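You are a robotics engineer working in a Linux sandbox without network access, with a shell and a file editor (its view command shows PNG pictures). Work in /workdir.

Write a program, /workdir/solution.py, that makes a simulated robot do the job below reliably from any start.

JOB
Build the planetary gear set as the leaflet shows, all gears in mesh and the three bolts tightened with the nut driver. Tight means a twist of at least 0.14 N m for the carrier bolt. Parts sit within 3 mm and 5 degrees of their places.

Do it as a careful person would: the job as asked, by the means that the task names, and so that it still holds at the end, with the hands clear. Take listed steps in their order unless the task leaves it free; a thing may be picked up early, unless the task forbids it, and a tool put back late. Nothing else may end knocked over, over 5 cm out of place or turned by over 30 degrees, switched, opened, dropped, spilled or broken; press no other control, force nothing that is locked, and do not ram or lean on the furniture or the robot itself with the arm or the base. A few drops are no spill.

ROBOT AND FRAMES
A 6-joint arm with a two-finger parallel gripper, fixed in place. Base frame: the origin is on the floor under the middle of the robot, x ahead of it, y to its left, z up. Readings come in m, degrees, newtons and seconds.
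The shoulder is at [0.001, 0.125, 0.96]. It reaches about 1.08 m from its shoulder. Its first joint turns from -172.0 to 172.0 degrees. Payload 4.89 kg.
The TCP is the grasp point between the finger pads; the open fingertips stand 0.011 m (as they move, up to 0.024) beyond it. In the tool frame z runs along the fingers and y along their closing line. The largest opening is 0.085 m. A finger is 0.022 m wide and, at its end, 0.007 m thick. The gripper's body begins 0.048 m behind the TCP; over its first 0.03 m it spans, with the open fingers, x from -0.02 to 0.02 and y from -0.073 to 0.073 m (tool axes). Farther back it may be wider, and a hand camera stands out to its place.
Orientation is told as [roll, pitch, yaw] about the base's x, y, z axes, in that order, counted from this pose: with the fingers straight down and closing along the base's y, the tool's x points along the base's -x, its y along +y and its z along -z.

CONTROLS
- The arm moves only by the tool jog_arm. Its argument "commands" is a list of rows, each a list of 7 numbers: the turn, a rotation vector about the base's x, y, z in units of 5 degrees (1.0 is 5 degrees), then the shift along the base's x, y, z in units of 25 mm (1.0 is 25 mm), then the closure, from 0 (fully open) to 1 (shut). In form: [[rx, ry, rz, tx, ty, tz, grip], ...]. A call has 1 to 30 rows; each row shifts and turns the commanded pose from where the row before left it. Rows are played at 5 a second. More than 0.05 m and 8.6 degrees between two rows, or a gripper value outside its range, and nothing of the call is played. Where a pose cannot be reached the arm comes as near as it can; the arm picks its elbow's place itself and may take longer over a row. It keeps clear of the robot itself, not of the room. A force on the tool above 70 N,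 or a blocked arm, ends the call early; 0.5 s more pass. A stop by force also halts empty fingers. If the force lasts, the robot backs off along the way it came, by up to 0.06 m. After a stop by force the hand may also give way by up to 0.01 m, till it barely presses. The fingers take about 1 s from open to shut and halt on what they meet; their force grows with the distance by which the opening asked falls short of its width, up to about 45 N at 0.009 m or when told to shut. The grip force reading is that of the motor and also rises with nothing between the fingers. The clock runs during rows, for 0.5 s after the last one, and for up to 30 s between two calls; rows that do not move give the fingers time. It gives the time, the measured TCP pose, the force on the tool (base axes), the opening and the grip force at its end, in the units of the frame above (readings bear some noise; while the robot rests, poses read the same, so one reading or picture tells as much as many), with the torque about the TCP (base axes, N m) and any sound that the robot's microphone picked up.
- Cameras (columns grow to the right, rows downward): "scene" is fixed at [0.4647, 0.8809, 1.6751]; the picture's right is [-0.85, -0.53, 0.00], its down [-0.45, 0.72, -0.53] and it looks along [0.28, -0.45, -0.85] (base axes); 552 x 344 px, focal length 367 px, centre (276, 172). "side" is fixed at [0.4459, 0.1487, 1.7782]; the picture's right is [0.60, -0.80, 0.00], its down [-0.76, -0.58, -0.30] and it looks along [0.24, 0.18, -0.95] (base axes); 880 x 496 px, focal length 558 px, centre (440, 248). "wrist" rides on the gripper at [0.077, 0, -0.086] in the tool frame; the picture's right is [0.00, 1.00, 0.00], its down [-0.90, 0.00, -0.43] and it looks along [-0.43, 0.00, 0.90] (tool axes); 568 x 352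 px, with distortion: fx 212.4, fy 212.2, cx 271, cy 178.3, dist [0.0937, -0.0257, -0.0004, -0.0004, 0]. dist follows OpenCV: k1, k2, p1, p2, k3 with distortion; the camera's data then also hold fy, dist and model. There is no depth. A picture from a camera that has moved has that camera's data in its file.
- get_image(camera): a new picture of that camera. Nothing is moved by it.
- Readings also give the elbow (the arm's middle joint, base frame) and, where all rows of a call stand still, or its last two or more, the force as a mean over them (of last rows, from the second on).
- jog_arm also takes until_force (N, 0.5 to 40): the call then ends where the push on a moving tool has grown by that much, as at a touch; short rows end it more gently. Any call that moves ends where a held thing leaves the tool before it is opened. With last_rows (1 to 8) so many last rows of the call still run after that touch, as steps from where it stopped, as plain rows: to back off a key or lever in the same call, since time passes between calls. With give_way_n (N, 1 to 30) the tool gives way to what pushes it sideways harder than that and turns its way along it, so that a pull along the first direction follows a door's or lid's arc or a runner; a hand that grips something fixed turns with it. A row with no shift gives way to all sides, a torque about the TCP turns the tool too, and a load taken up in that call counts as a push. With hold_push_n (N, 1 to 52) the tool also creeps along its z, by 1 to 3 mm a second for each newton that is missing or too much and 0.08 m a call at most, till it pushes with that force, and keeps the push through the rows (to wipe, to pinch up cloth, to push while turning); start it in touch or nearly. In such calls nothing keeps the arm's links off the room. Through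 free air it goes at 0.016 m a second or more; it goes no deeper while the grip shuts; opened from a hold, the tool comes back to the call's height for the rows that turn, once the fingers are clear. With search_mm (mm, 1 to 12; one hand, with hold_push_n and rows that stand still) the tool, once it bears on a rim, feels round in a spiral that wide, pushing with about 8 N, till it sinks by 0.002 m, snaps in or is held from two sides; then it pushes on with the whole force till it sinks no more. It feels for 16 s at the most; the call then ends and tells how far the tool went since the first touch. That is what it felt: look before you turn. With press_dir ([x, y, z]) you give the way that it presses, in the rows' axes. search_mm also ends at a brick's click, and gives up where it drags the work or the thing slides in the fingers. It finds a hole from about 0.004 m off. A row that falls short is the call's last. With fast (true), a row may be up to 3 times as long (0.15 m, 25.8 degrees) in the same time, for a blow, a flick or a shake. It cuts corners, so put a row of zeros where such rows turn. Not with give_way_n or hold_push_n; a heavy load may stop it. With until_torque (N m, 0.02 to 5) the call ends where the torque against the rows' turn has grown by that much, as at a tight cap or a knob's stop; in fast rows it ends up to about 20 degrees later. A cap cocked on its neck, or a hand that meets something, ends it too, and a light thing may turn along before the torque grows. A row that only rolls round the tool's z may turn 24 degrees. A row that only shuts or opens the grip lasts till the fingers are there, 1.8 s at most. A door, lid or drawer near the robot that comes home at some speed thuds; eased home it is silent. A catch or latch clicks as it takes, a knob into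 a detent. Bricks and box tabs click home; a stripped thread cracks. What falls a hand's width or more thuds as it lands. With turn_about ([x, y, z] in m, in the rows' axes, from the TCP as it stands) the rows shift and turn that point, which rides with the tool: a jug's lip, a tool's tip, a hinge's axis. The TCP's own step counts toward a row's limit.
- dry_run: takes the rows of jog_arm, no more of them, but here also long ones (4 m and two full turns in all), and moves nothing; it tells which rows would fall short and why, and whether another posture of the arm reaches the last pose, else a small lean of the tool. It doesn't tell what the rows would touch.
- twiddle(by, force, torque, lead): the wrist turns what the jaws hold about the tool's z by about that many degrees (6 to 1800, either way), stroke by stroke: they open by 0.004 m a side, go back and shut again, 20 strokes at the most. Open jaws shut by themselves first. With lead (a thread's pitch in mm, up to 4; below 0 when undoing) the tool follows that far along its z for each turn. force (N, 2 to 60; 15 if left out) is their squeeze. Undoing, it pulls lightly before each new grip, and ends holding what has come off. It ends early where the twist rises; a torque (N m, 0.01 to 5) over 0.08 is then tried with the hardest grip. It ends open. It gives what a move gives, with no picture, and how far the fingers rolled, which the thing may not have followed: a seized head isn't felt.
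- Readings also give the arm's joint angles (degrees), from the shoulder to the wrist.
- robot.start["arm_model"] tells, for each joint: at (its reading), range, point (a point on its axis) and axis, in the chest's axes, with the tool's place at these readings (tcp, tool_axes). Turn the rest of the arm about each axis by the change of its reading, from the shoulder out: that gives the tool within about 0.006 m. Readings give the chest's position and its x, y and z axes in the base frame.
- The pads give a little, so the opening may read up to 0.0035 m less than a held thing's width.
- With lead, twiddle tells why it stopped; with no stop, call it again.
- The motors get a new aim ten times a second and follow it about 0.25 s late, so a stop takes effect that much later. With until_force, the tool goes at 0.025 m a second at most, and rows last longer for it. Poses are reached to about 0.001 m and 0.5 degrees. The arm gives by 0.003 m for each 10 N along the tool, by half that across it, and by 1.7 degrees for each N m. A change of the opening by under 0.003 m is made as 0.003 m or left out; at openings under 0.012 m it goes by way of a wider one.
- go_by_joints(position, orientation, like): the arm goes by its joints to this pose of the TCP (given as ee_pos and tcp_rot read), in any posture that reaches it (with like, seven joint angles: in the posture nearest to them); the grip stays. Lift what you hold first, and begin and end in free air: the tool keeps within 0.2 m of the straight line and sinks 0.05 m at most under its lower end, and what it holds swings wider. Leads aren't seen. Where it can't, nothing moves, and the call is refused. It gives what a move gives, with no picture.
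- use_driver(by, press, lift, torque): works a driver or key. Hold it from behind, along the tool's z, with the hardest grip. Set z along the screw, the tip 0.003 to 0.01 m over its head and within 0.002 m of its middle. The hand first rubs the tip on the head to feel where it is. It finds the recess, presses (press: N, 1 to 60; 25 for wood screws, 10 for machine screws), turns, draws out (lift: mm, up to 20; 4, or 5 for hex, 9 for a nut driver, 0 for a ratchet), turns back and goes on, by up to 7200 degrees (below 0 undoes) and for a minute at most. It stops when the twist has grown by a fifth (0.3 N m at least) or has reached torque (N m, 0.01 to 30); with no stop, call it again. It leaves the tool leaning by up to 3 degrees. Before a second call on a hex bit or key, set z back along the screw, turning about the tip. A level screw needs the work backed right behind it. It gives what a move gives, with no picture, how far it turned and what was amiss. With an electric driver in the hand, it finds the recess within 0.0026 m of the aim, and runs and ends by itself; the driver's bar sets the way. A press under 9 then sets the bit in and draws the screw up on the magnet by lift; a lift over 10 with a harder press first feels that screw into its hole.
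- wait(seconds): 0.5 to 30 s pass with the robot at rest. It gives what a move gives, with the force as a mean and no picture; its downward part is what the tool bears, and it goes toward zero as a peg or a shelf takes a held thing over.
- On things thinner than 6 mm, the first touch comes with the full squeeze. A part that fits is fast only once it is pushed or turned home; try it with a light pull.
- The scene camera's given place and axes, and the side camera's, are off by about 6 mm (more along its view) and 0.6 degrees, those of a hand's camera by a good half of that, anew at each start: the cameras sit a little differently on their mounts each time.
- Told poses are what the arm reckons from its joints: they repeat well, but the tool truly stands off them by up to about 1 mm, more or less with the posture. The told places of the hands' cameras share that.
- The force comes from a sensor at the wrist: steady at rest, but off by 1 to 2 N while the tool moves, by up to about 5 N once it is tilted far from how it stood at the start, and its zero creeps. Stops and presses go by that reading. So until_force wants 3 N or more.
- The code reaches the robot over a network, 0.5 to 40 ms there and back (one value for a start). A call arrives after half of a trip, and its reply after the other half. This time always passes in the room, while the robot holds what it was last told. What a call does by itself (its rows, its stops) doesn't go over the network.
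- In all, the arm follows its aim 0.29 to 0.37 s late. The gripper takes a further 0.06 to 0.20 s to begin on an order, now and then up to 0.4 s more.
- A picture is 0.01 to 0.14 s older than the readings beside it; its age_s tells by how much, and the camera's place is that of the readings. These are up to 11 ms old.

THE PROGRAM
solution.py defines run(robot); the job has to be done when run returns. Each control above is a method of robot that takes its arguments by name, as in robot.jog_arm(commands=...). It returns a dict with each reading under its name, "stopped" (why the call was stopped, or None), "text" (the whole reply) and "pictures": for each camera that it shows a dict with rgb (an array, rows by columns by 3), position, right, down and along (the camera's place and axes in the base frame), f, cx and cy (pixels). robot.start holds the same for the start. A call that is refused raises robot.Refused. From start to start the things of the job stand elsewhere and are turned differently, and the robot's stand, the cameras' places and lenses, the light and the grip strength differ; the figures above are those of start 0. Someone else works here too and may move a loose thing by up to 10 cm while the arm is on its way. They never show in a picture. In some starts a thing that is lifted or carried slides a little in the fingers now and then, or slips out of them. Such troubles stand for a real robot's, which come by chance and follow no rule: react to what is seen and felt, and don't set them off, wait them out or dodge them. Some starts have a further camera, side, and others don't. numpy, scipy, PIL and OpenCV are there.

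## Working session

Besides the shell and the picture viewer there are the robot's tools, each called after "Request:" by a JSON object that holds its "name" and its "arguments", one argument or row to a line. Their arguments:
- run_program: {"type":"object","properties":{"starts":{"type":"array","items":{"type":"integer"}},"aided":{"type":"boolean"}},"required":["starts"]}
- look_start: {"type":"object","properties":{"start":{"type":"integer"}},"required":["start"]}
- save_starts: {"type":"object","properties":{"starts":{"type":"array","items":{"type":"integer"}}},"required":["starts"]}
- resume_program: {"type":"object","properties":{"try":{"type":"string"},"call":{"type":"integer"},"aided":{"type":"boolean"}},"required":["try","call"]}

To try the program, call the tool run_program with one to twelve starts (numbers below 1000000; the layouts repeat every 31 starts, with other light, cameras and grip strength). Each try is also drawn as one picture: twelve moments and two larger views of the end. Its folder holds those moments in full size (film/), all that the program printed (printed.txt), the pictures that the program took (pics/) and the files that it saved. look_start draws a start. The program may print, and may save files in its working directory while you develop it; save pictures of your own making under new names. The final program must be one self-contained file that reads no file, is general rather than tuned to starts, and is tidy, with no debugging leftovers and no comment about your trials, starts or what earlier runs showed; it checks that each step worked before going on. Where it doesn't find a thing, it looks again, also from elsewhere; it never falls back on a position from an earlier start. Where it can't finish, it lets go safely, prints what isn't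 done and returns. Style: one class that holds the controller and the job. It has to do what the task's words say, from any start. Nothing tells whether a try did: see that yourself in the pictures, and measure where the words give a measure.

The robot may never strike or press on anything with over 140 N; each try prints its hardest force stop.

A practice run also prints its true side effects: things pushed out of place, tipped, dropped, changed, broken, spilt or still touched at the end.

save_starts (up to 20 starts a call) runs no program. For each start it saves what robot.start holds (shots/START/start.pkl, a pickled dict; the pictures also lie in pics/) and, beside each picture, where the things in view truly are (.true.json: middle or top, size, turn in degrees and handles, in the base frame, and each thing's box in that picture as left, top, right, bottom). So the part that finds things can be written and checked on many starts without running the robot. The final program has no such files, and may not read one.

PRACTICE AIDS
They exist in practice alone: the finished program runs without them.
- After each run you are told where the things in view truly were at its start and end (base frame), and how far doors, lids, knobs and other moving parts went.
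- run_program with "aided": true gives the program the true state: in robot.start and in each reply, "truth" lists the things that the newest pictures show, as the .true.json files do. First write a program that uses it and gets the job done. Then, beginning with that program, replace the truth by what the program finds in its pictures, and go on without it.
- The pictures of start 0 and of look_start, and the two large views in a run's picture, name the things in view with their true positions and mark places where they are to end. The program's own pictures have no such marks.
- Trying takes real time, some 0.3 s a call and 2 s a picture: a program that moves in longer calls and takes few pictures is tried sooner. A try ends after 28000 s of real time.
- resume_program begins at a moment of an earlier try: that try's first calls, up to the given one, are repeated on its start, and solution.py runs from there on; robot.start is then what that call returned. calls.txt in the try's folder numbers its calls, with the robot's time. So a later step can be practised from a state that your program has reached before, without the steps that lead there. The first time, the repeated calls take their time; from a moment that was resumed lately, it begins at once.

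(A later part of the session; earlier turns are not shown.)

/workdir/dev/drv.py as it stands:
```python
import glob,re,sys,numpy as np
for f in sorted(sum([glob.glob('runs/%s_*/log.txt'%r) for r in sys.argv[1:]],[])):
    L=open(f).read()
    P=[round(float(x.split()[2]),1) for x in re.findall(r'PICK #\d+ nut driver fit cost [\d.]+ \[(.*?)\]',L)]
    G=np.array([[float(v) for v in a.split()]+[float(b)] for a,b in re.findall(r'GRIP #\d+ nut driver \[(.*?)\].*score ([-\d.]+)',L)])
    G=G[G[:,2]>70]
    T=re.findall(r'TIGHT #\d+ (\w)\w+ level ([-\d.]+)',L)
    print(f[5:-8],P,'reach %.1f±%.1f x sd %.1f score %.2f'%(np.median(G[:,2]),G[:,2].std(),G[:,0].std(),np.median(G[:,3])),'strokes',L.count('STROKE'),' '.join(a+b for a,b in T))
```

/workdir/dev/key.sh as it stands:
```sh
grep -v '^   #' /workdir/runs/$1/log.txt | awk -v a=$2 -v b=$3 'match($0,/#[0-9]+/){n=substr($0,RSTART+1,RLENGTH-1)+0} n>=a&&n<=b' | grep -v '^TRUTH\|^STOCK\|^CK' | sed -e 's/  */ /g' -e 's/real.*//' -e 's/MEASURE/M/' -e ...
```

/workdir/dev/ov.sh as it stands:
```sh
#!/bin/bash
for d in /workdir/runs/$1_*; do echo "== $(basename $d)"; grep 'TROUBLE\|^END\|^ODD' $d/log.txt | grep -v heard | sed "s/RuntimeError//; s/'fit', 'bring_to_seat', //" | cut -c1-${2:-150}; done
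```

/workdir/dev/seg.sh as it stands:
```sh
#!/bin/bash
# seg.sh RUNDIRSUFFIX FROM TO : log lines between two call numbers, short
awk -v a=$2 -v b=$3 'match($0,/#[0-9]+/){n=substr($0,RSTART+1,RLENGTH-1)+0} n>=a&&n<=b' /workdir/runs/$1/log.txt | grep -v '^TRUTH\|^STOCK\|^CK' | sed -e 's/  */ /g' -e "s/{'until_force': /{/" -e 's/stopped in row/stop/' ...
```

Request:
{"name": "run_program", "arguments": {
  "starts": [344,345,346,347,348,349,350,351],
  "aided": true
}}

```text
start 344: the program ran to its end; ended at 1696 s after 866 calls; force stops 0; side effects: none; picture: runs/053_start344/film.png
truly, at the start (base frame, m): planet carrier middle [0.783, 0.262, 0.757], turned 178.0 degrees; bronze thrust washer middle [0.618, 0.552, 0.759], turned -90.0 degrees; bronze thrust washer middle [0.618, 0.504, 0.759], turned -90.0 degrees; bronze thrust washer middle [0.618, 0.456, 0.759], turned -90.0 degrees; bronze thrust washer middle [0.618, 0.408, 0.759], turned -90.0 degrees; needle bearing middle [0.558, 0.329, 0.749], turned -16.0 degrees; planet gear middle [0.593, -0.068, 0.749], turned 86.0 degrees; needle bearing middle [0.511, 0.498, 0.749], turned 105.0 degrees; planet gear middle [0.496, 0.294, 0.749], turned -22.0 degrees; needle bearing middle [0.469, 0.443, 0.749], turned 78.0 degrees; planet gear middle [0.517, -0.142, 0.749], turned 116.0 degrees; sun gear middle [0.484, 0.573, 0.768], turned 33.0 degrees; ring gear middle [0.716, 0.068, 0.756], turned -39.0 degrees; carrier plate middle [0.744, 0.467, 0.75], turned 18.0 degrees; thrust bearing middle [0.5, 0.187, 0.745], turned -69.0 degrees; carrier bolt middle [0.777, 0.621, 0.747], turned 134.0 degrees
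truly, at the end (base frame, m): planet carrier middle [0.782, 0.262, 0.757], turned 178.0 degrees; bronze thrust washer middle [0.801, 0.226, 0.751], turned -173.0 degrees; bronze thrust washer middle [0.741, 0.263, 0.751], turned -113.0 degrees; bronze thrust washer middle [0.804, 0.296, 0.751], turned -53.0 degrees; bronze thrust washer middle [0.782, 0.261, 0.751], turned -121.0 degrees; needle bearing middle [0.804, 0.297, 0.761], turned -33.0 degrees; planet gear middle [0.801, 0.224, 0.761], turned 154.0 degrees; needle bearing middle [0.801, 0.225, 0.761], turned 118.0 degrees; planet gear middle [0.741, 0.263, 0.761], turned -60.0 degrees; needle bearing middle [0.741, 0.263, 0.761], turned 51.0 degrees; planet gear middle [0.804, 0.297, 0.761], turned 130.0 degrees; sun gear middle [0.782, 0.262, 0.78], turned -2.0 degrees; ring gear middle [0.781, 0.261, 0.766], turned -62.0 degrees; carrier plate middle [0.782, 0.262, 0.781], turned 58.0 degrees; thrust bearing middle [0.781, 0.261, 0.796], turned -72.0 degrees; carrier bolt middle [0.824, 0.26, 0.773], turned 159.0 degrees
The gear set is built and its bolts are tight.

start 345: the program ran to its end; ended at 1312 s after 660 calls; force stops 0; side effects: none; picture: runs/053_start345/film.png
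truly, at the start (base frame, m): planet carrier middle [0.693, 0.433, 0.757], turned -86.0 degrees; bronze thrust washer middle [0.621, 0.706, 0.759], turned -93.0 degrees; bronze thrust washer middle [0.618, 0.658, 0.759], turned -93.0 degrees; bronze thrust washer middle [0.616, 0.61, 0.759], turned -93.0 degrees; bronze thrust washer middle [0.613, 0.562, 0.759], turned -93.0 degrees; needle bearing middle [0.58, 0.657, 0.758], turned -104.0 degrees; planet gear middle [0.652, -0.076, 0.749], turned 46.0 degrees; needle bearing middle [0.51, 0.63, 0.749], turned -94.0 degrees; planet gear middle [0.629, 0.209, 0.749], turned -39.0 degrees; needle bearing middle [0.61, 0.826, 0.749], turned 1.0 degrees; planet gear middle [0.549, 0.123, 0.749], turned -137.0 degrees; sun gear middle [0.506, 0.384, 0.768], turned 81.0 degrees; ring gear middle [0.745, 0.216, 0.756], turned -178.0 degrees; carrier plate middle [0.751, 0.766, 0.75], turned 72.0 degrees; thrust bearing middle [0.561, 0.285, 0.745], turned -3.0 degrees; carrier bolt middle [0.82, 0.49, 0.747], turned 168.0 degrees
truly, at the end (base frame, m): planet carrier middle [0.693, 0.433, 0.757], turned -86.0 degrees; bronze thrust washer middle [0.695, 0.392, 0.751], turned -104.0 degrees; bronze thrust washer middle [0.657, 0.452, 0.751], turned -5.0 degrees; bronze thrust washer middle [0.727, 0.456, 0.751], turned -92.0 degrees; bronze thrust washer middle [0.693, 0.433, 0.751], turned -82.0 degrees; needle bearing middle [0.656, 0.452, 0.761], turned -142.0 degrees; planet gear middle [0.657, 0.452, 0.761], turned 80.0 degrees; needle bearing middle [0.727, 0.456, 0.761], turned -51.0 degrees; planet gear middle [0.695, 0.393, 0.761], turned 32.0 degrees; needle bearing middle [0.696, 0.392, 0.761], turned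 3.0 degrees; planet gear middle [0.727, 0.456, 0.761], turned 178.0 degrees; sun gear middle [0.693, 0.434, 0.78], turned 74.0 degrees; ring gear middle [0.693, 0.435, 0.766], turned -118.0 degrees; carrier plate middle [0.693, 0.433, 0.781], turned 153.0 degrees; thrust bearing middle [0.694, 0.433, 0.796], turned 26.0 degrees; carrier bolt middle [0.731, 0.415, 0.773], turned -169.0 degrees
The gear set is built and its bolts are tight.

start 346: the program ran to its end; ended at 1200 s after 606 calls; force stops 0; side effects: none; picture: runs/053_start346/film.png
truly, at the start (base frame, m): planet carrier middle [0.649, 0.415, 0.757], turned -88.0 degrees; bronze thrust washer middle [0.613, 0.684, 0.759], turned -91.0 degrees; bronze thrust washer middle [0.612, 0.636, 0.759], turned -91.0 degrees; bronze thrust washer middle [0.611, 0.588, 0.759], turned -91.0 degrees; bronze thrust washer middle [0.609, 0.54, 0.759], turned -91.0 degrees; needle bearing middle [0.496, 0.593, 0.749], turned 44.0 degrees; planet gear middle [0.568, 0.15, 0.749], turned 83.0 degrees; needle bearing middle [0.679, 0.633, 0.749], turned -18.0 degrees; planet gear middle [0.557, 0.278, 0.749], turned 117.0 degrees; needle bearing middle [0.516, 0.451, 0.749], turned -139.0 degrees; planet gear middle [0.48, 0.308, 0.749], turned -134.0 degrees; sun gear middle [0.818, 0.492, 0.768], turned -168.0 degrees; ring gear middle [0.748, 0.23, 0.756], turned -117.0 degrees; carrier plate middle [0.741, 0.747, 0.75], turned -129.0 degrees; thrust bearing middle [0.488, 0.025, 0.745], turned -139.0 degrees; carrier bolt middle [0.547, 0.358, 0.747], turned -98.0 degrees
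truly, at the end (base frame, m): planet carrier middle [0.65, 0.415, 0.757], turned -88.0 degrees; bronze thrust washer middle [0.651, 0.374, 0.751], turned -70.0 degrees; bronze thrust washer middle [0.613, 0.434, 0.751], turned -141.0 degrees; bronze thrust washer middle [0.684, 0.437, 0.751], turned -88.0 degrees; bronze thrust washer middle [0.649, 0.415, 0.751], turned -81.0 degrees; needle bearing middle [0.613, 0.434, 0.761], turned 106.0 degrees; planet gear middle [0.613, 0.434, 0.761], turned 105.0 degrees; needle bearing middle [0.651, 0.374, 0.761], turned -1.0 degrees; planet gear middle [0.651, 0.374, 0.761], turned 56.0 degrees; needle bearing middle [0.684, 0.437, 0.761], turned -134.0 degrees; planet gear middle [0.685, 0.437, 0.761], turned -137.0 degrees; sun gear middle [0.65, 0.415, 0.78], turned -168.0 degrees; ring gear middle [0.65, 0.415, 0.766], turned -80.0 degrees; carrier plate middle [0.65, 0.415, 0.781], turned -88.0 degrees; thrust bearing middle [0.65, 0.414, 0.796], turned -87.0 degrees; carrier bolt middle [0.648, 0.457, 0.773], turned -105.0 degrees
The gear set is built and its bolts are tight.

start 347: the program ran to its end; ended at 1285 s after 636 calls; force stops 0; side effects: none; picture: runs/053_start347/film.png
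truly, at the start (base frame, m): planet carrier middle [0.573, -0.591, 0.757], turned 38.0 degrees; bronze thrust washer middle [0.721, -0.294, 0.759], turned -135.0 degrees; bronze thrust washer middle [0.687, -0.328, 0.759], turned -135.0 degrees; bronze thrust washer middle [0.654, -0.362, 0.759], turned -135.0 degrees; bronze thrust washer middle [0.62, -0.396, 0.759], turned -135.0 degrees; needle bearing middle [0.738, -0.463, 0.749], turned 11.0 degrees; planet gear middle [0.31, -0.538, 0.749], turned 45.0 degrees; needle bearing middle [0.593, -0.226, 0.749], turned 150.0 degrees; planet gear middle [0.509, -0.4, 0.749], turned -175.0 degrees; needle bearing middle [0.701, -0.444, 0.749], turned -140.0 degrees; planet gear middle [0.141, -0.713, 0.749], turned -139.0 degrees; sun gear middle [0.417, -0.531, 0.768], turned -52.0 degrees; ring gear middle [0.429, -0.72, 0.756], turned -22.0 degrees; carrier plate middle [0.882, -0.442, 0.75], turned 146.0 degrees; thrust bearing middle [0.304, -0.629, 0.745], turned 154.0 degrees; carrier bolt middle [0.653, -0.5, 0.747], turned -121.0 degrees
truly, at the end (base frame, m): planet carrier middle [0.573, -0.592, 0.757], turned 38.0 degrees; bronze thrust washer middle [0.579, -0.632, 0.751], turned -155.0 degrees; bronze thrust washer middle [0.535, -0.576, 0.751], turned 163.0 degrees; bronze thrust washer middle [0.606, -0.566, 0.751], turned -139.0 degrees; bronze thrust washer middle [0.573, -0.591, 0.751], turned -91.0 degrees; needle bearing middle [0.579, -0.632, 0.761], turned -6.0 degrees; planet gear middle [0.606, -0.566, 0.761], turned 86.0 degrees; needle bearing middle [0.606, -0.566, 0.761], turned 121.0 degrees; planet gear middle [0.535, -0.576, 0.761], turned 112.0 degrees; needle bearing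 middle [0.535, -0.576, 0.761], turned -150.0 degrees; planet gear middle [0.579, -0.633, 0.761], turned -82.0 degrees; sun gear middle [0.574, -0.591, 0.78], turned -42.0 degrees; ring gear middle [0.573, -0.592, 0.766], turned 1.0 degrees; carrier plate middle [0.574, -0.592, 0.781], turned 158.0 degrees; thrust bearing middle [0.574, -0.592, 0.796], turned 177.0 degrees; carrier bolt middle [0.568, -0.55, 0.773], turned 84.0 degrees
The gear set is built and its bolts are tight.

start 348: the program ran to its end; ended at 1537 s after 817 calls; force stops 0; side effects: none; picture: runs/053_start348/film.png
truly, at the start (base frame, m): planet carrier middle [0.668, 0.349, 0.757], turned -99.0 degrees; bronze thrust washer middle [0.63, 0.657, 0.759], turned -100.0 degrees; bronze thrust washer middle [0.622, 0.61, 0.759], turned -100.0 degrees; bronze thrust washer middle [0.613, 0.563, 0.759], turned -100.0 degrees; bronze thrust washer middle [0.605, 0.515, 0.759], turned -100.0 degrees; needle bearing middle [0.551, 0.314, 0.749], turned -70.0 degrees; planet gear middle [0.522, 0.042, 0.749], turned 119.0 degrees; needle bearing middle [0.476, 0.498, 0.749], turned -6.0 degrees; planet gear middle [0.487, 0.14, 0.749], turned 104.0 degrees; needle bearing middle [0.472, 0.325, 0.749], turned -26.0 degrees; planet gear middle [0.495, 0.268, 0.749], turned -16.0 degrees; sun gear middle [0.802, 0.469, 0.768], turned -130.0 degrees; ring gear middle [0.703, 0.114, 0.756], turned -88.0 degrees; carrier plate middle [0.794, 0.625, 0.75], turned -79.0 degrees; thrust bearing middle [0.562, 0.173, 0.745], turned 167.0 degrees; carrier bolt middle [0.522, 0.437, 0.747], turned 27.0 degrees
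truly, at the end (base frame, m): planet carrier middle [0.668, 0.349, 0.757], turned -99.0 degrees; bronze thrust washer middle [0.661, 0.308, 0.751], turned -158.0 degrees; bronze thrust washer middle [0.635, 0.375, 0.751], turned -163.0 degrees; bronze thrust washer middle [0.706, 0.364, 0.751], turned -173.0 degrees; bronze thrust washer middle [0.667, 0.349, 0.751], turned -167.0 degrees; needle bearing middle [0.706, 0.364, 0.761], turned -64.0 degrees; planet gear middle [0.636, 0.375, 0.761], turned 140.0 degrees; needle bearing middle [0.636, 0.376, 0.761], turned -5.0 degrees; planet gear middle [0.706, 0.364, 0.761], turned 165.0 degrees; needle bearing middle [0.661, 0.309, 0.761], turned -122.0 degrees; planet gear middle [0.661, 0.309, 0.761], turned -28.0 degrees; sun gear middle [0.667, 0.35, 0.78], turned -139.0 degrees; ring gear middle [0.668, 0.35, 0.766], turned -99.0 degrees; carrier plate middle [0.667, 0.35, 0.781], turned -99.0 degrees; thrust bearing middle [0.667, 0.35, 0.796], turned -177.0 degrees; carrier bolt middle [0.628, 0.335, 0.773], turned -179.0 degrees
The gear set is built and its bolts are tight.

start 349: the program ran to its end; ended at 1501 s after 762 calls; force stops 0; side effects: none; picture: runs/053_start349/film.png
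truly, at the start (base frame, m): planet carrier middle [0.751, 0.272, 0.757], turned -116.0 degrees; bronze thrust washer middle [0.621, 0.574, 0.759], turned -104.0 degrees; bronze thrust washer middle [0.609, 0.528, 0.759], turned -104.0 degrees; bronze thrust washer middle [0.597, 0.481, 0.759], turned -104.0 degrees; bronze thrust washer middle [0.585, 0.435, 0.759], turned -104.0 degrees; needle bearing middle [0.476, 0.594, 0.749], turned 169.0 degrees; planet gear middle [0.493, 0.067, 0.749], turned -158.0 degrees; needle bearing middle [0.572, 0.262, 0.749], turned -132.0 degrees; planet gear middle [0.576, 0.203, 0.749], turned 72.0 degrees; needle bearing middle [0.469, 0.36, 0.749], turned 0.0 degrees; planet gear middle [0.725, -0.148, 0.749], turned 155.0 degrees; sun gear middle [0.7, 0.517, 0.768], turned 94.0 degrees; ring gear middle [0.629, 0.045, 0.756], turned 84.0 degrees; carrier plate middle [0.749, 0.682, 0.75], turned 132.0 degrees; thrust bearing middle [0.555, -0.115, 0.745], turned 17.0 degrees; carrier bolt middle [0.54, 0.311, 0.747], turned 61.0 degrees
truly, at the end (base frame, m): planet carrier middle [0.751, 0.272, 0.757], turned -116.0 degrees; bronze thrust washer middle [0.734, 0.235, 0.751], turned -98.0 degrees; bronze thrust washer middle [0.728, 0.306, 0.751], turned -179.0 degrees; bronze thrust washer middle [0.792, 0.275, 0.751], turned -167.0 degrees; bronze thrust washer middle [0.751, 0.272, 0.751], turned -110.0 degrees; planet gear middle [0.793, 0.275, 0.761], turned -164.0 degrees; needle bearing middle [0.729, 0.307, 0.761], turned -156.0 degrees; planet gear middle [0.728, 0.307, 0.761], turned 51.0 degrees; planet gear middle [0.734, 0.235, 0.761], turned -116.0 degrees; sun gear middle [0.752, 0.272, 0.78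], turned 85.0 degrees; ring gear middle [0.752, 0.272, 0.766], turned 109.0 degrees; carrier plate middle [0.752, 0.272, 0.781], turned 124.0 degrees; thrust bearing middle [0.751, 0.272, 0.796], turned 49.0 degrees; carrier bolt middle [0.775, 0.237, 0.773], turned 108.0 degrees; carrier bolt middle [0.709, 0.269, 0.773], turned 161.0 degrees; carrier bolt middle [0.77, 0.31, 0.773], turned -131.0 degrees
The gear set is built and its bolts are tight.

start 350: the program ran to its end; ended at 1216 s after 625 calls; force stops 0; side effects: none; picture: runs/053_start350/film.png
truly, at the start (base frame, m): planet carrier middle [0.705, 0.354, 0.757], turned 15.0 degrees; bronze thrust washer middle [0.679, 0.65, 0.759], turned -87.0 degrees; bronze thrust washer middle [0.681, 0.602, 0.759], turned -87.0 degrees; bronze thrust washer middle [0.683, 0.554, 0.759], turned -87.0 degrees; bronze thrust washer middle [0.685, 0.506, 0.759], turned -87.0 degrees; needle bearing middle [0.583, 0.425, 0.749], turned -148.0 degrees; planet gear middle [0.55, 0.335, 0.749], turned 23.0 degrees; needle bearing middle [0.54, 0.477, 0.749], turned 147.0 degrees; planet gear middle [0.621, 0.15, 0.749], turned -1.0 degrees; needle bearing middle [0.569, 0.526, 0.749], turned 124.0 degrees; planet gear middle [0.638, -0.13, 0.749], turned 163.0 degrees; sun gear middle [0.85, 0.503, 0.768], turned -97.0 degrees; ring gear middle [0.739, 0.107, 0.756], turned 92.0 degrees; carrier plate middle [0.858, 0.657, 0.75], turned 83.0 degrees; thrust bearing middle [0.566, 0.232, 0.745], turned 157.0 degrees; carrier bolt middle [0.537, 0.425, 0.747], turned 119.0 degrees
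truly, at the end (base frame, m): planet carrier middle [0.704, 0.354, 0.757], turned 15.0 degrees; bronze thrust washer middle [0.693, 0.314, 0.751], turned -4.0 degrees; bronze thrust washer middle [0.675, 0.383, 0.751], turned -162.0 degrees; bronze thrust washer middle [0.744, 0.364, 0.751], turned -103.0 degrees; bronze thrust washer middle [0.704, 0.354, 0.751], turned -93.0 degrees; needle bearing middle [0.744, 0.364, 0.761], turned -148.0 degrees; planet gear middle [0.693, 0.314, 0.761], turned -59.0 degrees; needle bearing middle [0.675, 0.383, 0.761], turned 141.0 degrees; planet gear middle [0.744, 0.365, 0.761], turned 63.0 degrees; needle bearing middle [0.693, 0.314, 0.761], turned 160.0 degrees; planet gear middle [0.675, 0.383, 0.761], turned -104.0 degrees; sun gear middle [0.705, 0.354, 0.78], turned -85.0 degrees; ring gear middle [0.703, 0.354, 0.766], turned 75.0 degrees; carrier plate middle [0.704, 0.354, 0.781], turned 134.0 degrees; thrust bearing middle [0.704, 0.354, 0.796], turned 166.0 degrees; carrier bolt middle [0.715, 0.395, 0.773], turned -117.0 degrees
The gear set is built and its bolts are tight.

start 351: the program ran to its end; ended at 1410 s after 682 calls; force stops 0; side effects: none; picture: runs/053_start351/film.png
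truly, at the start (base frame, m): planet carrier middle [0.831, 0.316, 0.757], turned 1.0 degrees; bronze thrust washer middle [0.642, 0.663, 0.759], turned -83.0 degrees; bronze thrust washer middle [0.647, 0.615, 0.759], turned -83.0 degrees; bronze thrust washer middle [0.653, 0.568, 0.759], turned -83.0 degrees; bronze thrust washer middle [0.659, 0.52, 0.759], turned -83.0 degrees; needle bearing middle [0.875, 0.503, 0.749], turned 145.0 degrees; planet gear middle [0.626, -0.014, 0.749], turned -76.0 degrees; needle bearing middle [0.532, 0.367, 0.749], turned 119.0 degrees; planet gear middle [0.6, 0.234, 0.749], turned 112.0 degrees; needle bearing middle [0.551, 0.53, 0.749], turned -83.0 degrees; planet gear middle [0.557, -0.005, 0.749], turned 32.0 degrees; sun gear middle [0.587, 0.367, 0.768], turned 86.0 degrees; ring gear middle [0.726, 0.125, 0.756], turned 15.0 degrees; carrier plate middle [0.837, 0.607, 0.75], turned 116.0 degrees; thrust bearing middle [0.52, 0.293, 0.745], turned 106.0 degrees; carrier bolt middle [0.726, 0.387, 0.747], turned 118.0 degrees
truly, at the end (base frame, m): planet carrier middle [0.831, 0.315, 0.757], turned 1.0 degrees; bronze thrust washer middle [0.811, 0.279, 0.751], turned -172.0 degrees; bronze thrust washer middle [0.81, 0.35, 0.751], turned -55.0 degrees; bronze thrust washer middle [0.872, 0.316, 0.751], turned -124.0 degrees; bronze thrust washer middle [0.831, 0.316, 0.751], turned -115.0 degrees; needle bearing middle [0.811, 0.279, 0.761], turned 143.0 degrees; planet gear middle [0.81, 0.351, 0.761], turned -71.0 degrees; needle bearing middle [0.872, 0.316, 0.761], turned 140.0 degrees; planet gear middle [0.811, 0.279, 0.761], turned 25.0 degrees; needle bearing middle [0.81, 0.351, 0.761], turned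 -167.0 degrees; planet gear middle [0.873, 0.316, 0.761], turned 97.0 degrees; sun gear middle [0.831, 0.315, 0.78], turned 81.0 degrees; ring gear middle [0.831, 0.315, 0.766], turned 31.0 degrees; carrier plate middle [0.831, 0.315, 0.781], turned 120.0 degrees; thrust bearing middle [0.831, 0.315, 0.796], turned 91.0 degrees; carrier bolt middle [0.853, 0.279, 0.773], turned 104.0 degrees
The gear set is built and its bolts are tight.
```

```bash
cd /workdir; bash dev/ov.sh 053 | cut -c1-150; python3 dev/drv.py 053 | cut -c1-200 | head -40
```

```text
== 053_start344
TROUBLE #421 ('the fingers missed the bolt') in ['take', 'pick', 'pick']
TROUBLE #531 ('the nut driver slipped out of the fingers') in ['tighten', 'aim_driver', 'views_over', 'look_from', 'travel', 'follow', 'play']
TROUBLE #692 ('the nut driver has shifted in the fingers') in ['tighten']
END real 2684s cpu 245s mem 393
== 053_start345
END real 2423s cpu 158s mem 340
== 053_start346
END real 2156s cpu 160s mem 338
== 053_start347
END real 2388s cpu 177s mem 399
== 053_start348
TROUBLE #140 ('the needle bearing slipped out of the fingers') in ['views_over', 'look_from', 'travel', 'follow', 'play']
TROUBLE #578 ('the nut driver slipped out of the fingers') in ['tighten', 'aim_driver', 'views_over', 'look_from', 'travel', 'follow', 'play']
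END real 2513s cpu 235s mem 371
== 053_start349
TROUBLE #245 ('the sun gear is not where it was seen') in ['take', 'approach', 'measure', 'measure']
TROUBLE #332 ('the carrier plate slipped out of the fingers') in ['take', 'pick', 'pick', 'rise', 'move', 'follow', 'play']
TROUBLE #698 ('the thrust bearing slipped out of the fingers') in ['views_over', 'look_from', 'travel', 'follow', 'play']
END real 2561s cpu 244s mem 389
== 053_start350
END real 2170s cpu 163s mem 363
== 053_start351
TROUBLE #408 ('the bolt is not where it was seen') in ['take', 'approach', 'measure', 'measure']
END real 2406s cpu 196s mem 366
053_start344 [830.3, 830.3, 830.3] reach 97.3±4.3 x sd 2.9 score 0.37 strokes 23 F7.7 T1.1 T0.5 T0.4
053_start345 [830.7] reach 90.8±0.3 x sd 0.4 score 0.12 strokes 22 F6.9 T0.5 T0.4 T0.2
053_start346 [830.4] reach 91.1±0.5 x sd 0.3 score 0.31 strokes 21 T0.1 T0.5 T0.6
053_start347 [831.5] reach 89.6±0.8 x sd 0.6 score 0.20 strokes 23 T0.4 T0.6 F7.4 T0.3
053_start348 [830.9, 830.9] reach 95.1±0.2 x sd 0.9 score 0.34 strokes 22 T1.1 F7.0 T0.7 T1.0
053_start349 [830.9] reach 96.5±2.5 x sd 0.9 score 0.22 strokes 23 T0.7 F7.5 T0.1 T0.7
053_start350 [830.5] reach 90.5±0.8 x sd 0.3 score 0.28 strokes 21 T0.6 T0.4 T0.8
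053_start351 [830.5] reach 91.5±0.4 x sd 3.5 score 0.19 strokes 21 T-0.2 T0.3 T0.3
```

```bash
cd /workdir && bash dev/key.sh 053_start344 395 421 150 | tail -9; bash dev/seg.sh 053_start344 416 421 150 | grep '^ #'; bash dev/key.sh 053_start344 450 490 150 | head -8; echo; bash dev/key.sh 053_start351 400 450 150 | head; grep -A1 "TROUBLE #408" runs/053_start351/log.txt | grep -o "('rier bolt[^)]*)"; grep "STOCK #4[0-9] \|STOCK #44" runs/053_start351/log.txt | grep -o "STOCK #[0-9]*\|bolt [^;]*"| tr '\n' ';'
```

```text
PICK #396 bolt fit cost 0.0 [561.77 463.48 794.59 40.5 0. 0. ] 22
GRIP #405 bolt [-0.45 0.04 42.83] change [0. 0. 0.] [0. 0. 0.] score 0.60 TRUE d=[ -17.15 -394.03 65.96] tilt 90 
M #405 carrier 0.68 [781.88 262.86 756.56] moved [-0.15 0.23 0. ] lean 0.0 spin 58.3 TRUE d=[-0.12 0.86 -0.44] tilt 0 dyaw 0.3
INSERT #407 bolt lowerings 1 left -0.4
SITS #410 bolt True 0.59 gap 0.9 
CONFIRM #410 bolt 14 TRUE d=[ -17.05 -393.87 30.56] tilt 90 
M #415 bolt 0.65 [777.25 622.09 745.4 ] moved [ 0.73 0.63 -1.02] lean 87.4 spin 136.4 TRUE d=[ 0.25 1.09 -1.6 ] tilt 90 
PICK #415 bolt move cost 246.7 [765.02 631.04 766.13 -16.37 -15. 0. ] 22
TROUBLE #421 ('the fingers missed the bolt') in ['fit', 'bring_to_seat', 'take', 'pick', 'pick']
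 #416 1 [760.2 631.1 812.6] [-20.9 -14.9 0. ] F [-0.8, -0.3, 1.0] M [0.04, -0.09, 0.04] op 22.0 0.0 
 #417 2 [765.2 630.5 812.4] [-16.6 -14.9 0. ] F [-0.7, 0.3, 2.1] M [-0.04, -0.04, 0.02] op 22.0 0.1 
 #418 16 {5.0} [765.3 630.6 766.2] [-16.6 -14.9 0. ] F [-0.8, 0.3, 1.3] M [-0.04, -0.09, 0.02] op 22.0 0.0 
 #419 1 [765.3 630.6 766.2] [-16.6 -14.9 0. ] F [-1.2, 0.6, 1.4] M [-0.08, -0.13, 0.02] op 14.4 32.7 
 #420 1 [765.4 630.6 766.2] [-16.6 -14.9 0. ] F [-0.9, 0.4, 1.7] M [-0.04, -0.08, 0.03] op 22.0 0.0 
 #421 4 [765.4 630.6 806.3] [-16.6 -14.9 0. ] F [-1.1, 0.1, 1.0] M [-0.01, -0.13, 0.02] op 22.0 0.1 
M #465 bolt 0.55 [778.1 624.29 745.75] moved [ 0.1 1.12 -0.9 ] lean 92.5 spin -44.8 TRUE d=[-0.9 2.29 -1.25] tilt 90 
M #470 bolt 0.55 [778.65 624.17 745.65] moved [ 0.55 -0.12 -0.11] lean 91.1 spin -28.3 TRUE d=[-0.35 2.17 -1.35] tilt 90 
PICK #470 bolt move cost 244.9 [767.93 632.69 766.46 -29.11 -28. 0. ] 22
M #484 bolt 0.65 [710.32 509.61 744.66] moved [ 0.32 -0.39 -1. ] lean 77.7 spin -90.7 TRUE d=[-0.68 2.61 -2.34] tilt 90 
PICK #484 bolt raise cost 109.4 [713.23 485.86 763.41 -83.02 53. 0. ] 22
GRIP #490 bolt [ 5.33 2.35 40.69] change [ 0.88 2.38 -0.43] [-6.74 2.44 0.12] score 0.66 TRUE d=[ 0.47 1.88 -1.28] tilt 84 

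SITS #402 bolt True 0.53 gap 1.1 
CONFIRM #402 bolt 13 TRUE d=[125.22 -36.08 30.82] tilt 90 
TROUBLE #408 ('the bolt is not where it was seen') in ['fit', 'bring_to_seat', 'take', 'approach', 'measure', 'measure']
M #447 bolt 0.57 [635.48 384.7 745.22] moved [ 0.38 -0.03 -2.19] lean 81.4 spin 46.7 TRUE d=[-90.52 -2.3 -1.78] tilt 90 
PICK #447 bolt raise cost 114.3 [650.56 401.13 764.94 47.45 46. 0. ] 22
('rier bolt', [726, 387, 747], 90)
STOCK #45;bolt 0.48 [695 437 747] L73;bolt 0.48 [517 523 747] L77;bolt 0.44 [726 387 745] L76;bolt 0.25 [667 644 750] L85;bolt 0.22 [1087 -286  742] L75;STOCK #440;bolt 0.50 [725 386 747] L84;bolt 0.41 [635 385 747] L86;bolt 0.26 [668 649 748] L92;bolt 0.22 [577 548 755] L100;
```

Request:
{"name": "run_program", "arguments": {
  "starts": [352,353,356,357,359,362,363,364],
  "aided": true
}}

```text
start 352: the program ran to its end; ended at 1418 s after 695 calls; force stops 0; side effects: none; picture: runs/054_start352/film.png
truly, at the start (base frame, m): planet carrier middle [0.63, 0.337, 0.757], turned -31.0 degrees; bronze thrust washer middle [0.665, 0.65, 0.759], turned -87.0 degrees; bronze thrust washer middle [0.668, 0.602, 0.759], turned -87.0 degrees; bronze thrust washer middle [0.67, 0.554, 0.759], turned -87.0 degrees; bronze thrust washer middle [0.673, 0.506, 0.759], turned -87.0 degrees; needle bearing middle [0.625, 0.738, 0.749], turned 165.0 degrees; planet gear middle [0.595, -0.007, 0.749], turned -70.0 degrees; needle bearing middle [0.768, 0.368, 0.749], turned -94.0 degrees; planet gear middle [0.815, 0.255, 0.749], turned -137.0 degrees; needle bearing middle [0.843, 0.362, 0.749], turned 56.0 degrees; planet gear middle [0.503, 0.034, 0.749], turned 158.0 degrees; sun gear middle [0.813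, 0.462, 0.768], turned -174.0 degrees; ring gear middle [0.734, 0.115, 0.756], turned -102.0 degrees; carrier plate middle [0.801, 0.613, 0.75], turned -152.0 degrees; thrust bearing middle [0.739, -0.121, 0.745], turned -45.0 degrees; carrier bolt middle [0.741, 0.491, 0.747], turned 39.0 degrees
truly, at the end (base frame, m): planet carrier middle [0.63, 0.337, 0.757], turned -31.0 degrees; bronze thrust washer middle [0.665, 0.316, 0.751], turned 166.0 degrees; bronze thrust washer middle [0.594, 0.317, 0.751], turned -78.0 degrees; bronze thrust washer middle [0.631, 0.378, 0.751], turned -157.0 degrees; bronze thrust washer middle [0.63, 0.337, 0.751], turned -147.0 degrees; needle bearing middle [0.665, 0.316, 0.761], turned 88.0 degrees; planet gear middle [0.594, 0.318, 0.761], turned 15.0 degrees; needle bearing middle [0.631, 0.379, 0.761], turned -54.0 degrees; planet gear middle [0.665, 0.316, 0.761], turned -128.0 degrees; needle bearing middle [0.594, 0.318, 0.761], turned 37.0 degrees; planet gear middle [0.631, 0.379, 0.761], turned -174.0 degrees; sun gear middle [0.63, 0.337, 0.78], turned -171.0 degrees; ring gear middle [0.629, 0.338, 0.766], turned -62.0 degrees; carrier plate middle [0.63, 0.337, 0.781], turned -151.0 degrees; thrust bearing middle [0.63, 0.337, 0.796], turned 15.0 degrees; carrier bolt middle [0.629, 0.295, 0.773], turned -106.0 degrees
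The gear set is built and its bolts are tight.

start 353: the program ran to its end; ended at 1333 s after 675 calls; force stops 0; side effects: none; picture: runs/054_start353/film.png
truly, at the start (base frame, m): planet carrier middle [0.608, 0.335, 0.757], turned -178.0 degrees; bronze thrust washer middle [0.649, 0.607, 0.759], turned -124.0 degrees; bronze thrust washer middle [0.622, 0.568, 0.759], turned -124.0 degrees; bronze thrust washer middle [0.595, 0.528, 0.759], turned -124.0 degrees; bronze thrust washer middle [0.568, 0.488, 0.759], turned -124.0 degrees; needle bearing middle [0.747, 0.56, 0.749], turned -50.0 degrees; planet gear middle [0.542, -0.029, 0.749], turned -162.0 degrees; needle bearing middle [0.473, 0.376, 0.749], turned 76.0 degrees; planet gear middle [0.469, 0.143, 0.749], turned -174.0 degrees; needle bearing middle [0.699, 0.767, 0.749], turned 51.0 degrees; planet gear middle [0.493, 0.257, 0.749], turned 1.0 degrees; sun gear middle [0.775, 0.373, 0.768], turned -107.0 degrees; ring gear middle [0.619, 0.117, 0.756], turned -108.0 degrees; carrier plate middle [0.797, 0.665, 0.75], turned 32.0 degrees; thrust bearing middle [0.594, -0.092, 0.745], turned 180.0 degrees; carrier bolt middle [0.714, 0.354, 0.747], turned -27.0 degrees
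truly, at the end (base frame, m): planet carrier middle [0.608, 0.335, 0.757], turned -178.0 degrees; bronze thrust washer middle [0.63, 0.3, 0.751], turned 141.0 degrees; bronze thrust washer middle [0.567, 0.334, 0.751], turned -133.0 degrees; bronze thrust washer middle [0.628, 0.371, 0.751], turned -105.0 degrees; bronze thrust washer middle [0.608, 0.334, 0.751], turned 173.0 degrees; needle bearing middle [0.567, 0.334, 0.761], turned -59.0 degrees; planet gear middle [0.567, 0.333, 0.761], turned -155.0 degrees; needle bearing middle [0.628, 0.371, 0.761], turned 61.0 degrees; planet gear middle [0.628, 0.371, 0.761], turned -132.0 degrees; needle bearing middle [0.63, 0.299, 0.761], turned 28.0 degrees; planet gear middle [0.63, 0.3, 0.761], turned 35.0 degrees; sun gear middle [0.609, 0.335, 0.78], turned -98.0 degrees; ring gear middle [0.608, 0.335, 0.766], turned -112.0 degrees; carrier plate middle [0.609, 0.335, 0.781], turned 62.0 degrees; thrust bearing middle [0.608, 0.335, 0.796], turned -139.0 degrees; carrier bolt middle [0.588, 0.298, 0.773], turned -79.0 degrees
The gear set is built and its bolts are tight.

start 356: the program ran to its end; ended at 1508 s after 757 calls; force stops 0; side effects: none; picture: runs/054_start356/film.png
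truly, at the start (base frame, m): planet carrier middle [0.606, 0.268, 0.757], turned 177.0 degrees; bronze thrust washer middle [0.569, 0.565, 0.759], turned -89.0 degrees; bronze thrust washer middle [0.57, 0.517, 0.759], turned -89.0 degrees; bronze thrust washer middle [0.57, 0.469, 0.759], turned -89.0 degrees; bronze thrust washer middle [0.571, 0.421, 0.759], turned -89.0 degrees; needle bearing middle [0.431, 0.551, 0.749], turned -153.0 degrees; planet gear middle [0.485, 0.326, 0.749], turned 76.0 degrees; needle bearing middle [0.783, 0.407, 0.749], turned -36.0 degrees; planet gear middle [0.585, -0.189, 0.749], turned -129.0 degrees; needle bearing middle [0.42, 0.428, 0.749], turned 37.0 degrees; planet gear middle [0.525, -0.12, 0.749], turned -176.0 degrees; sun gear middle [0.665, 0.404, 0.768], turned -53.0 degrees; ring gear middle [0.645, 0.077, 0.756], turned -54.0 degrees; carrier plate middle [0.799, 0.581, 0.75], turned 84.0 degrees; thrust bearing middle [0.479, -0.002, 0.745], turned -140.0 degrees; carrier bolt middle [0.473, 0.143, 0.747], turned 28.0 degrees
truly, at the end (base frame, m): planet carrier middle [0.605, 0.268, 0.757], turned 177.0 degrees; bronze thrust washer middle [0.624, 0.231, 0.751], turned -173.0 degrees; bronze thrust washer middle [0.564, 0.27, 0.751], turned -113.0 degrees; bronze thrust washer middle [0.627, 0.302, 0.751], turned -83.0 degrees; bronze thrust washer middle [0.605, 0.268, 0.751], turned -113.0 degrees; needle bearing middle [0.564, 0.27, 0.761], turned 173.0 degrees; planet gear middle [0.564, 0.27, 0.761], turned 32.0 degrees; needle bearing middle [0.624, 0.231, 0.761], turned -25.0 degrees; planet gear middle [0.624, 0.231, 0.761], turned -112.0 degrees; needle bearing middle [0.627, 0.302, 0.761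], turned 19.0 degrees; planet gear middle [0.628, 0.302, 0.761], turned -158.0 degrees; sun gear middle [0.605, 0.268, 0.78], turned -62.0 degrees; ring gear middle [0.604, 0.267, 0.766], turned -78.0 degrees; carrier plate middle [0.605, 0.268, 0.781], turned 57.0 degrees; thrust bearing middle [0.605, 0.268, 0.796], turned -112.0 degrees; carrier bolt middle [0.647, 0.266, 0.773], turned 161.0 degrees
The gear set is built and its bolts are tight.

start 357: the program ran to its end; ended at 1384 s after 678 calls; force stops 0; side effects: none; picture: runs/054_start357/film.png
truly, at the start (base frame, m): planet carrier middle [0.671, 0.39, 0.757], turned -129.0 degrees; bronze thrust washer middle [0.573, 0.721, 0.759], turned -100.0 degrees; bronze thrust washer middle [0.565, 0.674, 0.759], turned -100.0 degrees; bronze thrust washer middle [0.556, 0.626, 0.759], turned -100.0 degrees; bronze thrust washer middle [0.548, 0.579, 0.759], turned -100.0 degrees; needle bearing middle [0.432, 0.57, 0.749], turned 168.0 degrees; planet gear middle [0.499, 0.292, 0.749], turned -89.0 degrees; needle bearing middle [0.479, 0.416, 0.749], turned 99.0 degrees; planet gear middle [0.427, 0.2, 0.749], turned 166.0 degrees; needle bearing middle [0.54, 0.476, 0.749], turned 77.0 degrees; planet gear middle [0.448, 0.098, 0.749], turned 26.0 degrees; sun gear middle [0.774, 0.568, 0.768], turned 111.0 degrees; ring gear middle [0.727, 0.177, 0.756], turned 9.0 degrees; carrier plate middle [0.713, 0.688, 0.75], turned -8.0 degrees; thrust bearing middle [0.549, 0.155, 0.745], turned 38.0 degrees; carrier bolt middle [0.47, 0.503, 0.746], turned -130.0 degrees
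truly, at the end (base frame, m): planet carrier middle [0.671, 0.39, 0.757], turned -129.0 degrees; bronze thrust washer middle [0.712, 0.384, 0.751], turned -140.0 degrees; bronze thrust washer middle [0.645, 0.358, 0.751], turned -117.0 degrees; bronze thrust washer middle [0.656, 0.428, 0.751], turned -59.0 degrees; bronze thrust washer middle [0.671, 0.391, 0.751], turned -127.0 degrees; needle bearing middle [0.711, 0.384, 0.761], turned 177.0 degrees; planet gear middle [0.711, 0.385, 0.761], turned -126.0 degrees; needle bearing middle [0.656, 0.429, 0.761], turned 74.0 degrees; planet gear middle [0.645, 0.359, 0.761], turned 64.0 degrees; needle bearing middle [0.646, 0.359, 0.761], turned 61.0 degrees; planet gear middle [0.656, 0.43, 0.761], turned 62.0 degrees; sun gear middle [0.671, 0.39, 0.78], turned 110.0 degrees; ring gear middle [0.671, 0.389, 0.777], turned 29.0 degrees; carrier plate middle [0.713, 0.688, 0.75], turned -8.0 degrees; thrust bearing middle [0.549, 0.155, 0.745], turned 38.0 degrees; carrier bolt middle [0.47, 0.503, 0.746], turned -130.0 degrees
Stopped because there is no ring gear in sight that the fingers can take. Not done: fit a ring gear; fit a carrier plate; fit a bolt; fit a bolt; fit a bolt; tighten a bolt; tighten a bolt; tighten a bolt; put the nut driver back; fit a thrust bearing.

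start 359: the program ran to its end; ended at 1459 s after 708 calls; force stops 0; side effects: none; picture: runs/054_start359/film.png
truly, at the start (base frame, m): planet carrier middle [0.58, 0.59, 0.757], turned 140.0 degrees; bronze thrust washer middle [0.245, 0.677, 0.759], turned -42.0 degrees; bronze thrust washer middle [0.28, 0.645, 0.759], turned -42.0 degrees; bronze thrust washer middle [0.316, 0.612, 0.759], turned -42.0 degrees; bronze thrust washer middle [0.351, 0.58, 0.759], turned -42.0 degrees; needle bearing middle [0.111, 0.698, 0.749], turned 2.0 degrees; planet gear middle [0.703, 0.161, 0.749], turned 18.0 degrees; needle bearing middle [0.43, 0.796, 0.749], turned 56.0 degrees; planet gear middle [0.349, 0.455, 0.749], turned -17.0 degrees; needle bearing middle [0.452, 0.685, 0.749], turned 105.0 degrees; planet gear middle [0.572, 0.265, 0.749], turned -152.0 degrees; sun gear middle [0.271, 0.896, 0.768], turned -150.0 degrees; ring gear middle [0.691, 0.447, 0.756], turned -56.0 degrees; carrier plate middle [0.351, 0.733, 0.75], turned -41.0 degrees; thrust bearing middle [0.54, 0.378, 0.745], turned -40.0 degrees; carrier bolt middle [0.432, 0.516, 0.747], turned 38.0 degrees
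truly, at the end (base frame, m): planet carrier middle [0.58, 0.59, 0.757], turned 140.0 degrees; bronze thrust washer middle [0.572, 0.549, 0.751], turned -15.0 degrees; bronze thrust washer middle [0.549, 0.616, 0.751], turned -160.0 degrees; bronze thrust washer middle [0.619, 0.603, 0.751], turned -96.0 degrees; bronze thrust washer middle [0.58, 0.59, 0.751], turned -88.0 degrees; needle bearing middle [0.619, 0.603, 0.761], turned -31.0 degrees; planet gear middle [0.573, 0.549, 0.761], turned 20.0 degrees; needle bearing middle [0.573, 0.55, 0.761], turned 49.0 degrees; planet gear middle [0.619, 0.603, 0.761], turned -5.0 degrees; needle bearing middle [0.549, 0.616, 0.761], turned 96.0 degrees; planet gear middle [0.549, 0.616, 0.761], turned -99.0 degrees; sun gear middle [0.58, 0.59, 0.78], turned 180.0 degrees; ring gear middle [0.58, 0.59, 0.766], turned -26.0 degrees; carrier plate middle [0.58, 0.59, 0.781], turned -100.0 degrees; thrust bearing middle [0.58, 0.59, 0.796], turned -25.0 degrees; carrier bolt middle [0.541, 0.576, 0.773], turned -174.0 degrees
The gear set is built and its bolts are tight.

start 362: the program ran to its end; ended at 1559 s after 794 calls; force stops 0; side effects: none; picture: runs/054_start362/film.png
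truly, at the start (base frame, m): planet carrier middle [0.588, 0.382, 0.757], turned 178.0 degrees; bronze thrust washer middle [0.596, 0.662, 0.759], turned -91.0 degrees; bronze thrust washer middle [0.595, 0.614, 0.759], turned -91.0 degrees; bronze thrust washer middle [0.595, 0.566, 0.759], turned -91.0 degrees; bronze thrust washer middle [0.594, 0.518, 0.759], turned -91.0 degrees; needle bearing middle [0.598, 0.742, 0.749], turned 40.0 degrees; planet gear middle [0.445, 0.013, 0.749], turned 27.0 degrees; needle bearing middle [0.704, 0.476, 0.749], turned 42.0 degrees; planet gear middle [0.554, 0.113, 0.749], turned -144.0 degrees; needle bearing middle [0.463, 0.628, 0.749], turned 75.0 degrees; planet gear middle [0.484, -0.066, 0.749], turned 76.0 degrees; sun gear middle [0.448, 0.399, 0.768], turned -6.0 degrees; ring gear middle [0.727, 0.181, 0.756], turned 96.0 degrees; carrier plate middle [0.714, 0.709, 0.75], turned 31.0 degrees; thrust bearing middle [0.449, 0.176, 0.745], turned 75.0 degrees; carrier bolt middle [0.416, 0.63, 0.747], turned 63.0 degrees
truly, at the end (base frame, m): planet carrier middle [0.588, 0.382, 0.757], turned 178.0 degrees; bronze thrust washer middle [0.607, 0.346, 0.751], turned -175.0 degrees; bronze thrust washer middle [0.547, 0.384, 0.751], turned -119.0 degrees; bronze thrust washer middle [0.61, 0.417, 0.751], turned -55.0 degrees; bronze thrust washer middle [0.588, 0.382, 0.751], turned -115.0 degrees; needle bearing middle [0.608, 0.346, 0.761], turned 43.0 degrees; planet gear middle [0.611, 0.417, 0.761], turned 79.0 degrees; needle bearing middle [0.547, 0.384, 0.761], turned 31.0 degrees; planet gear middle [0.608, 0.346, 0.761], turned -133.0 degrees; needle bearing middle [0.611, 0.417, 0.761], turned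 76.0 degrees; planet gear middle [0.547, 0.384, 0.761], turned -157.0 degrees; sun gear middle [0.588, 0.382, 0.78], turned -23.0 degrees; ring gear middle [0.589, 0.382, 0.766], turned 163.0 degrees; carrier plate middle [0.588, 0.382, 0.781], turned 57.0 degrees; thrust bearing middle [0.588, 0.382, 0.796], turned 88.0 degrees; carrier bolt middle [0.566, 0.346, 0.773], turned 74.0 degrees
The gear set is built and its bolts are tight.

start 363: the program ran to its end; ended at 1217 s after 626 calls; force stops 0; side effects: none; picture: runs/054_start363/film.png
truly, at the start (base frame, m): planet carrier middle [0.629, 0.367, 0.757], turned -90.0 degrees; bronze thrust washer middle [0.64, 0.713, 0.759], turned -87.0 degrees; bronze thrust washer middle [0.643, 0.665, 0.759], turned -87.0 degrees; bronze thrust washer middle [0.645, 0.617, 0.759], turned -87.0 degrees; bronze thrust washer middle [0.647, 0.569, 0.759], turned -87.0 degrees; needle bearing middle [0.74, 0.528, 0.749], turned 53.0 degrees; planet gear middle [0.562, 0.24, 0.749], turned -45.0 degrees; needle bearing middle [0.576, 0.497, 0.749], turned 94.0 degrees; planet gear middle [0.508, 0.313, 0.749], turned 168.0 degrees; needle bearing middle [0.461, 0.502, 0.749], turned 138.0 degrees; planet gear middle [0.498, 0.064, 0.749], turned -13.0 degrees; sun gear middle [0.487, 0.636, 0.768], turned -6.0 degrees; ring gear middle [0.748, 0.195, 0.756], turned 104.0 degrees; carrier plate middle [0.751, 0.733, 0.75], turned 85.0 degrees; thrust bearing middle [0.622, -0.035, 0.745], turned -145.0 degrees; carrier bolt middle [0.696, 0.486, 0.747], turned 157.0 degrees
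truly, at the end (base frame, m): planet carrier middle [0.63, 0.367, 0.757], turned -91.0 degrees; bronze thrust washer middle [0.629, 0.326, 0.751], turned -43.0 degrees; bronze thrust washer middle [0.594, 0.389, 0.751], turned -137.0 degrees; bronze thrust washer middle [0.665, 0.388, 0.751], turned 142.0 degrees; bronze thrust washer middle [0.63, 0.367, 0.751], turned -88.0 degrees; needle bearing middle [0.629, 0.326, 0.761], turned 79.0 degrees; planet gear middle [0.629, 0.326, 0.761], turned -42.0 degrees; needle bearing middle [0.594, 0.388, 0.761], turned 95.0 degrees; planet gear middle [0.594, 0.389, 0.761], turned 103.0 degrees; needle bearing middle [0.665, 0.388, 0.761], turned 142.0 degrees; planet gear middle [0.665, 0.388, 0.761], turned 6.0 degrees; sun gear middle [0.63, 0.368, 0.78], turned -31.0 degrees; ring gear middle [0.63, 0.367, 0.766], turned 165.0 degrees; carrier plate middle [0.63, 0.367, 0.781], turned 149.0 degrees; thrust bearing middle [0.63, 0.367, 0.796], turned -96.0 degrees; carrier bolt middle [0.593, 0.347, 0.773], turned -162.0 degrees
The gear set is built and its bolts are tight.

start 364: the program ran to its end; ended at 1243 s after 628 calls; force stops 0; side effects: none; picture: runs/054_start364/film.png
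truly, at the start (base frame, m): planet carrier middle [0.692, 0.286, 0.757], turned 81.0 degrees; bronze thrust washer middle [0.613, 0.611, 0.759], turned -91.0 degrees; bronze thrust washer middle [0.613, 0.563, 0.759], turned -91.0 degrees; bronze thrust washer middle [0.612, 0.515, 0.759], turned -91.0 degrees; bronze thrust washer middle [0.611, 0.467, 0.759], turned -91.0 degrees; needle bearing middle [0.474, 0.613, 0.749], turned -58.0 degrees; planet gear middle [0.509, 0.086, 0.749], turned -172.0 degrees; needle bearing middle [0.776, 0.463, 0.749], turned -152.0 degrees; planet gear middle [0.537, -0.052, 0.749], turned 104.0 degrees; needle bearing middle [0.708, 0.522, 0.749], turned -132.0 degrees; planet gear middle [0.56, 0.241, 0.749], turned -36.0 degrees; sun gear middle [0.716, 0.416, 0.768], turned 87.0 degrees; ring gear middle [0.713, 0.105, 0.756], turned -102.0 degrees; carrier plate middle [0.804, 0.602, 0.75], turned 85.0 degrees; thrust bearing middle [0.714, -0.038, 0.745], turned -106.0 degrees; carrier bolt middle [0.475, 0.527, 0.747], turned 64.0 degrees
truly, at the end (base frame, m): planet carrier middle [0.691, 0.287, 0.757], turned 81.0 degrees; bronze thrust washer middle [0.723, 0.26, 0.751], turned -156.0 degrees; bronze thrust washer middle [0.653, 0.272, 0.751], turned -123.0 degrees; bronze thrust washer middle [0.698, 0.327, 0.751], turned -31.0 degrees; bronze thrust washer middle [0.691, 0.287, 0.751], turned -92.0 degrees; needle bearing middle [0.698, 0.327, 0.761], turned -63.0 degrees; planet gear middle [0.698, 0.327, 0.761], turned -159.0 degrees; needle bearing middle [0.723, 0.261, 0.761], turned 163.0 degrees; planet gear middle [0.653, 0.273, 0.761], turned 127.0 degrees; needle bearing middle [0.653, 0.272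, 0.761], turned -127.0 degrees; planet gear middle [0.724, 0.261, 0.761], turned -40.0 degrees; sun gear middle [0.691, 0.287, 0.78], turned 81.0 degrees; ring gear middle [0.691, 0.288, 0.766], turned -77.0 degrees; carrier plate middle [0.691, 0.287, 0.781], turned 81.0 degrees; thrust bearing middle [0.691, 0.288, 0.796], turned -64.0 degrees; carrier bolt middle [0.685, 0.245, 0.773], turned -117.0 degrees
The gear set is built and its bolts are tight.
```

```bash
cd /workdir; bash dev/ov.sh 054 | cut -c1-130 | uniq -f2; bash dev/key.sh 054_start357 0 999 150 | grep -n "ring gear" | head -3; 
```

```text
== 054_start352
TROUBLE #181 ('the fingers missed the needle bearing') in ['take', 'pick', 'pick']
TROUBLE #461 ('the bolt is not where it was seen') in ['take', 'approach', 'measure', 'measure']
END real 2354s cpu 239s mem 366
== 054_start353
TROUBLE #155 ('the needle bearing is not where it was seen') in ['take', 'approach', 'measure', 'measure']
END real 2236s cpu 216s mem 371
== 054_start356
TROUBLE #214 ('the planet gear slipped out of the fingers') in ['views_over', 'look_from', 'travel', 'follow', 'play']
TROUBLE #352 ('the carrier plate slipped out of the fingers') in ['take', 'pick', 'pick', 'rise', 'move', 'follow', 'play']
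END real 2412s cpu 246s mem 379
== 054_start357
TROUBLE #303 ("the ring gear doesn't sit in its seat") in ['fit']
TROUBLE #345 ('there is no ring gear in sight that the fingers can take') in ['take']
END real 1531s cpu 413s mem 360
== 054_start359
TROUBLE #301 ('the carrier plate is not where it was seen') in ['take', 'approach', 'measure', 'measure']
END real 2378s cpu 231s mem 435
== 054_start362
TROUBLE #287 ('the ring gear slipped out of the fingers') in ['views_over', 'look_from', 'travel', 'follow', 'play']
TROUBLE #438 ('the bolt slipped out of the fingers') in ['take', 'put_down', 'set_down', 'travel', 'follow', 'play']
TROUBLE #678 ('the nut driver has shifted in the fingers') in ['tighten']
END real 2433s cpu 234s mem 380
== 054_start363
END real 2205s cpu 159s mem 341
== 054_start364
END real 2254s cpu 167s mem 363
83:M #278 ring gear 0.78 [727.06 177.31 757.31] moved [0.28 0.54 0.41] lean 0.0 spin -2.8 TRUE d=[0.06 0.31 1.31] tilt 0 dyaw 3.2
84:M #283 ring gear 0.78 [726.83 177.33 757.31] moved [-0.23 0.01 0. ] lean 0.0 spin -2.8 TRUE d=[-0.17 0.33 1.31] tilt 0 dyaw 3.2
85:PICK #283 ring gear fit cost 0.0 [739.98 116.53 765.48 12.21 0. 0. ] 23.5
```

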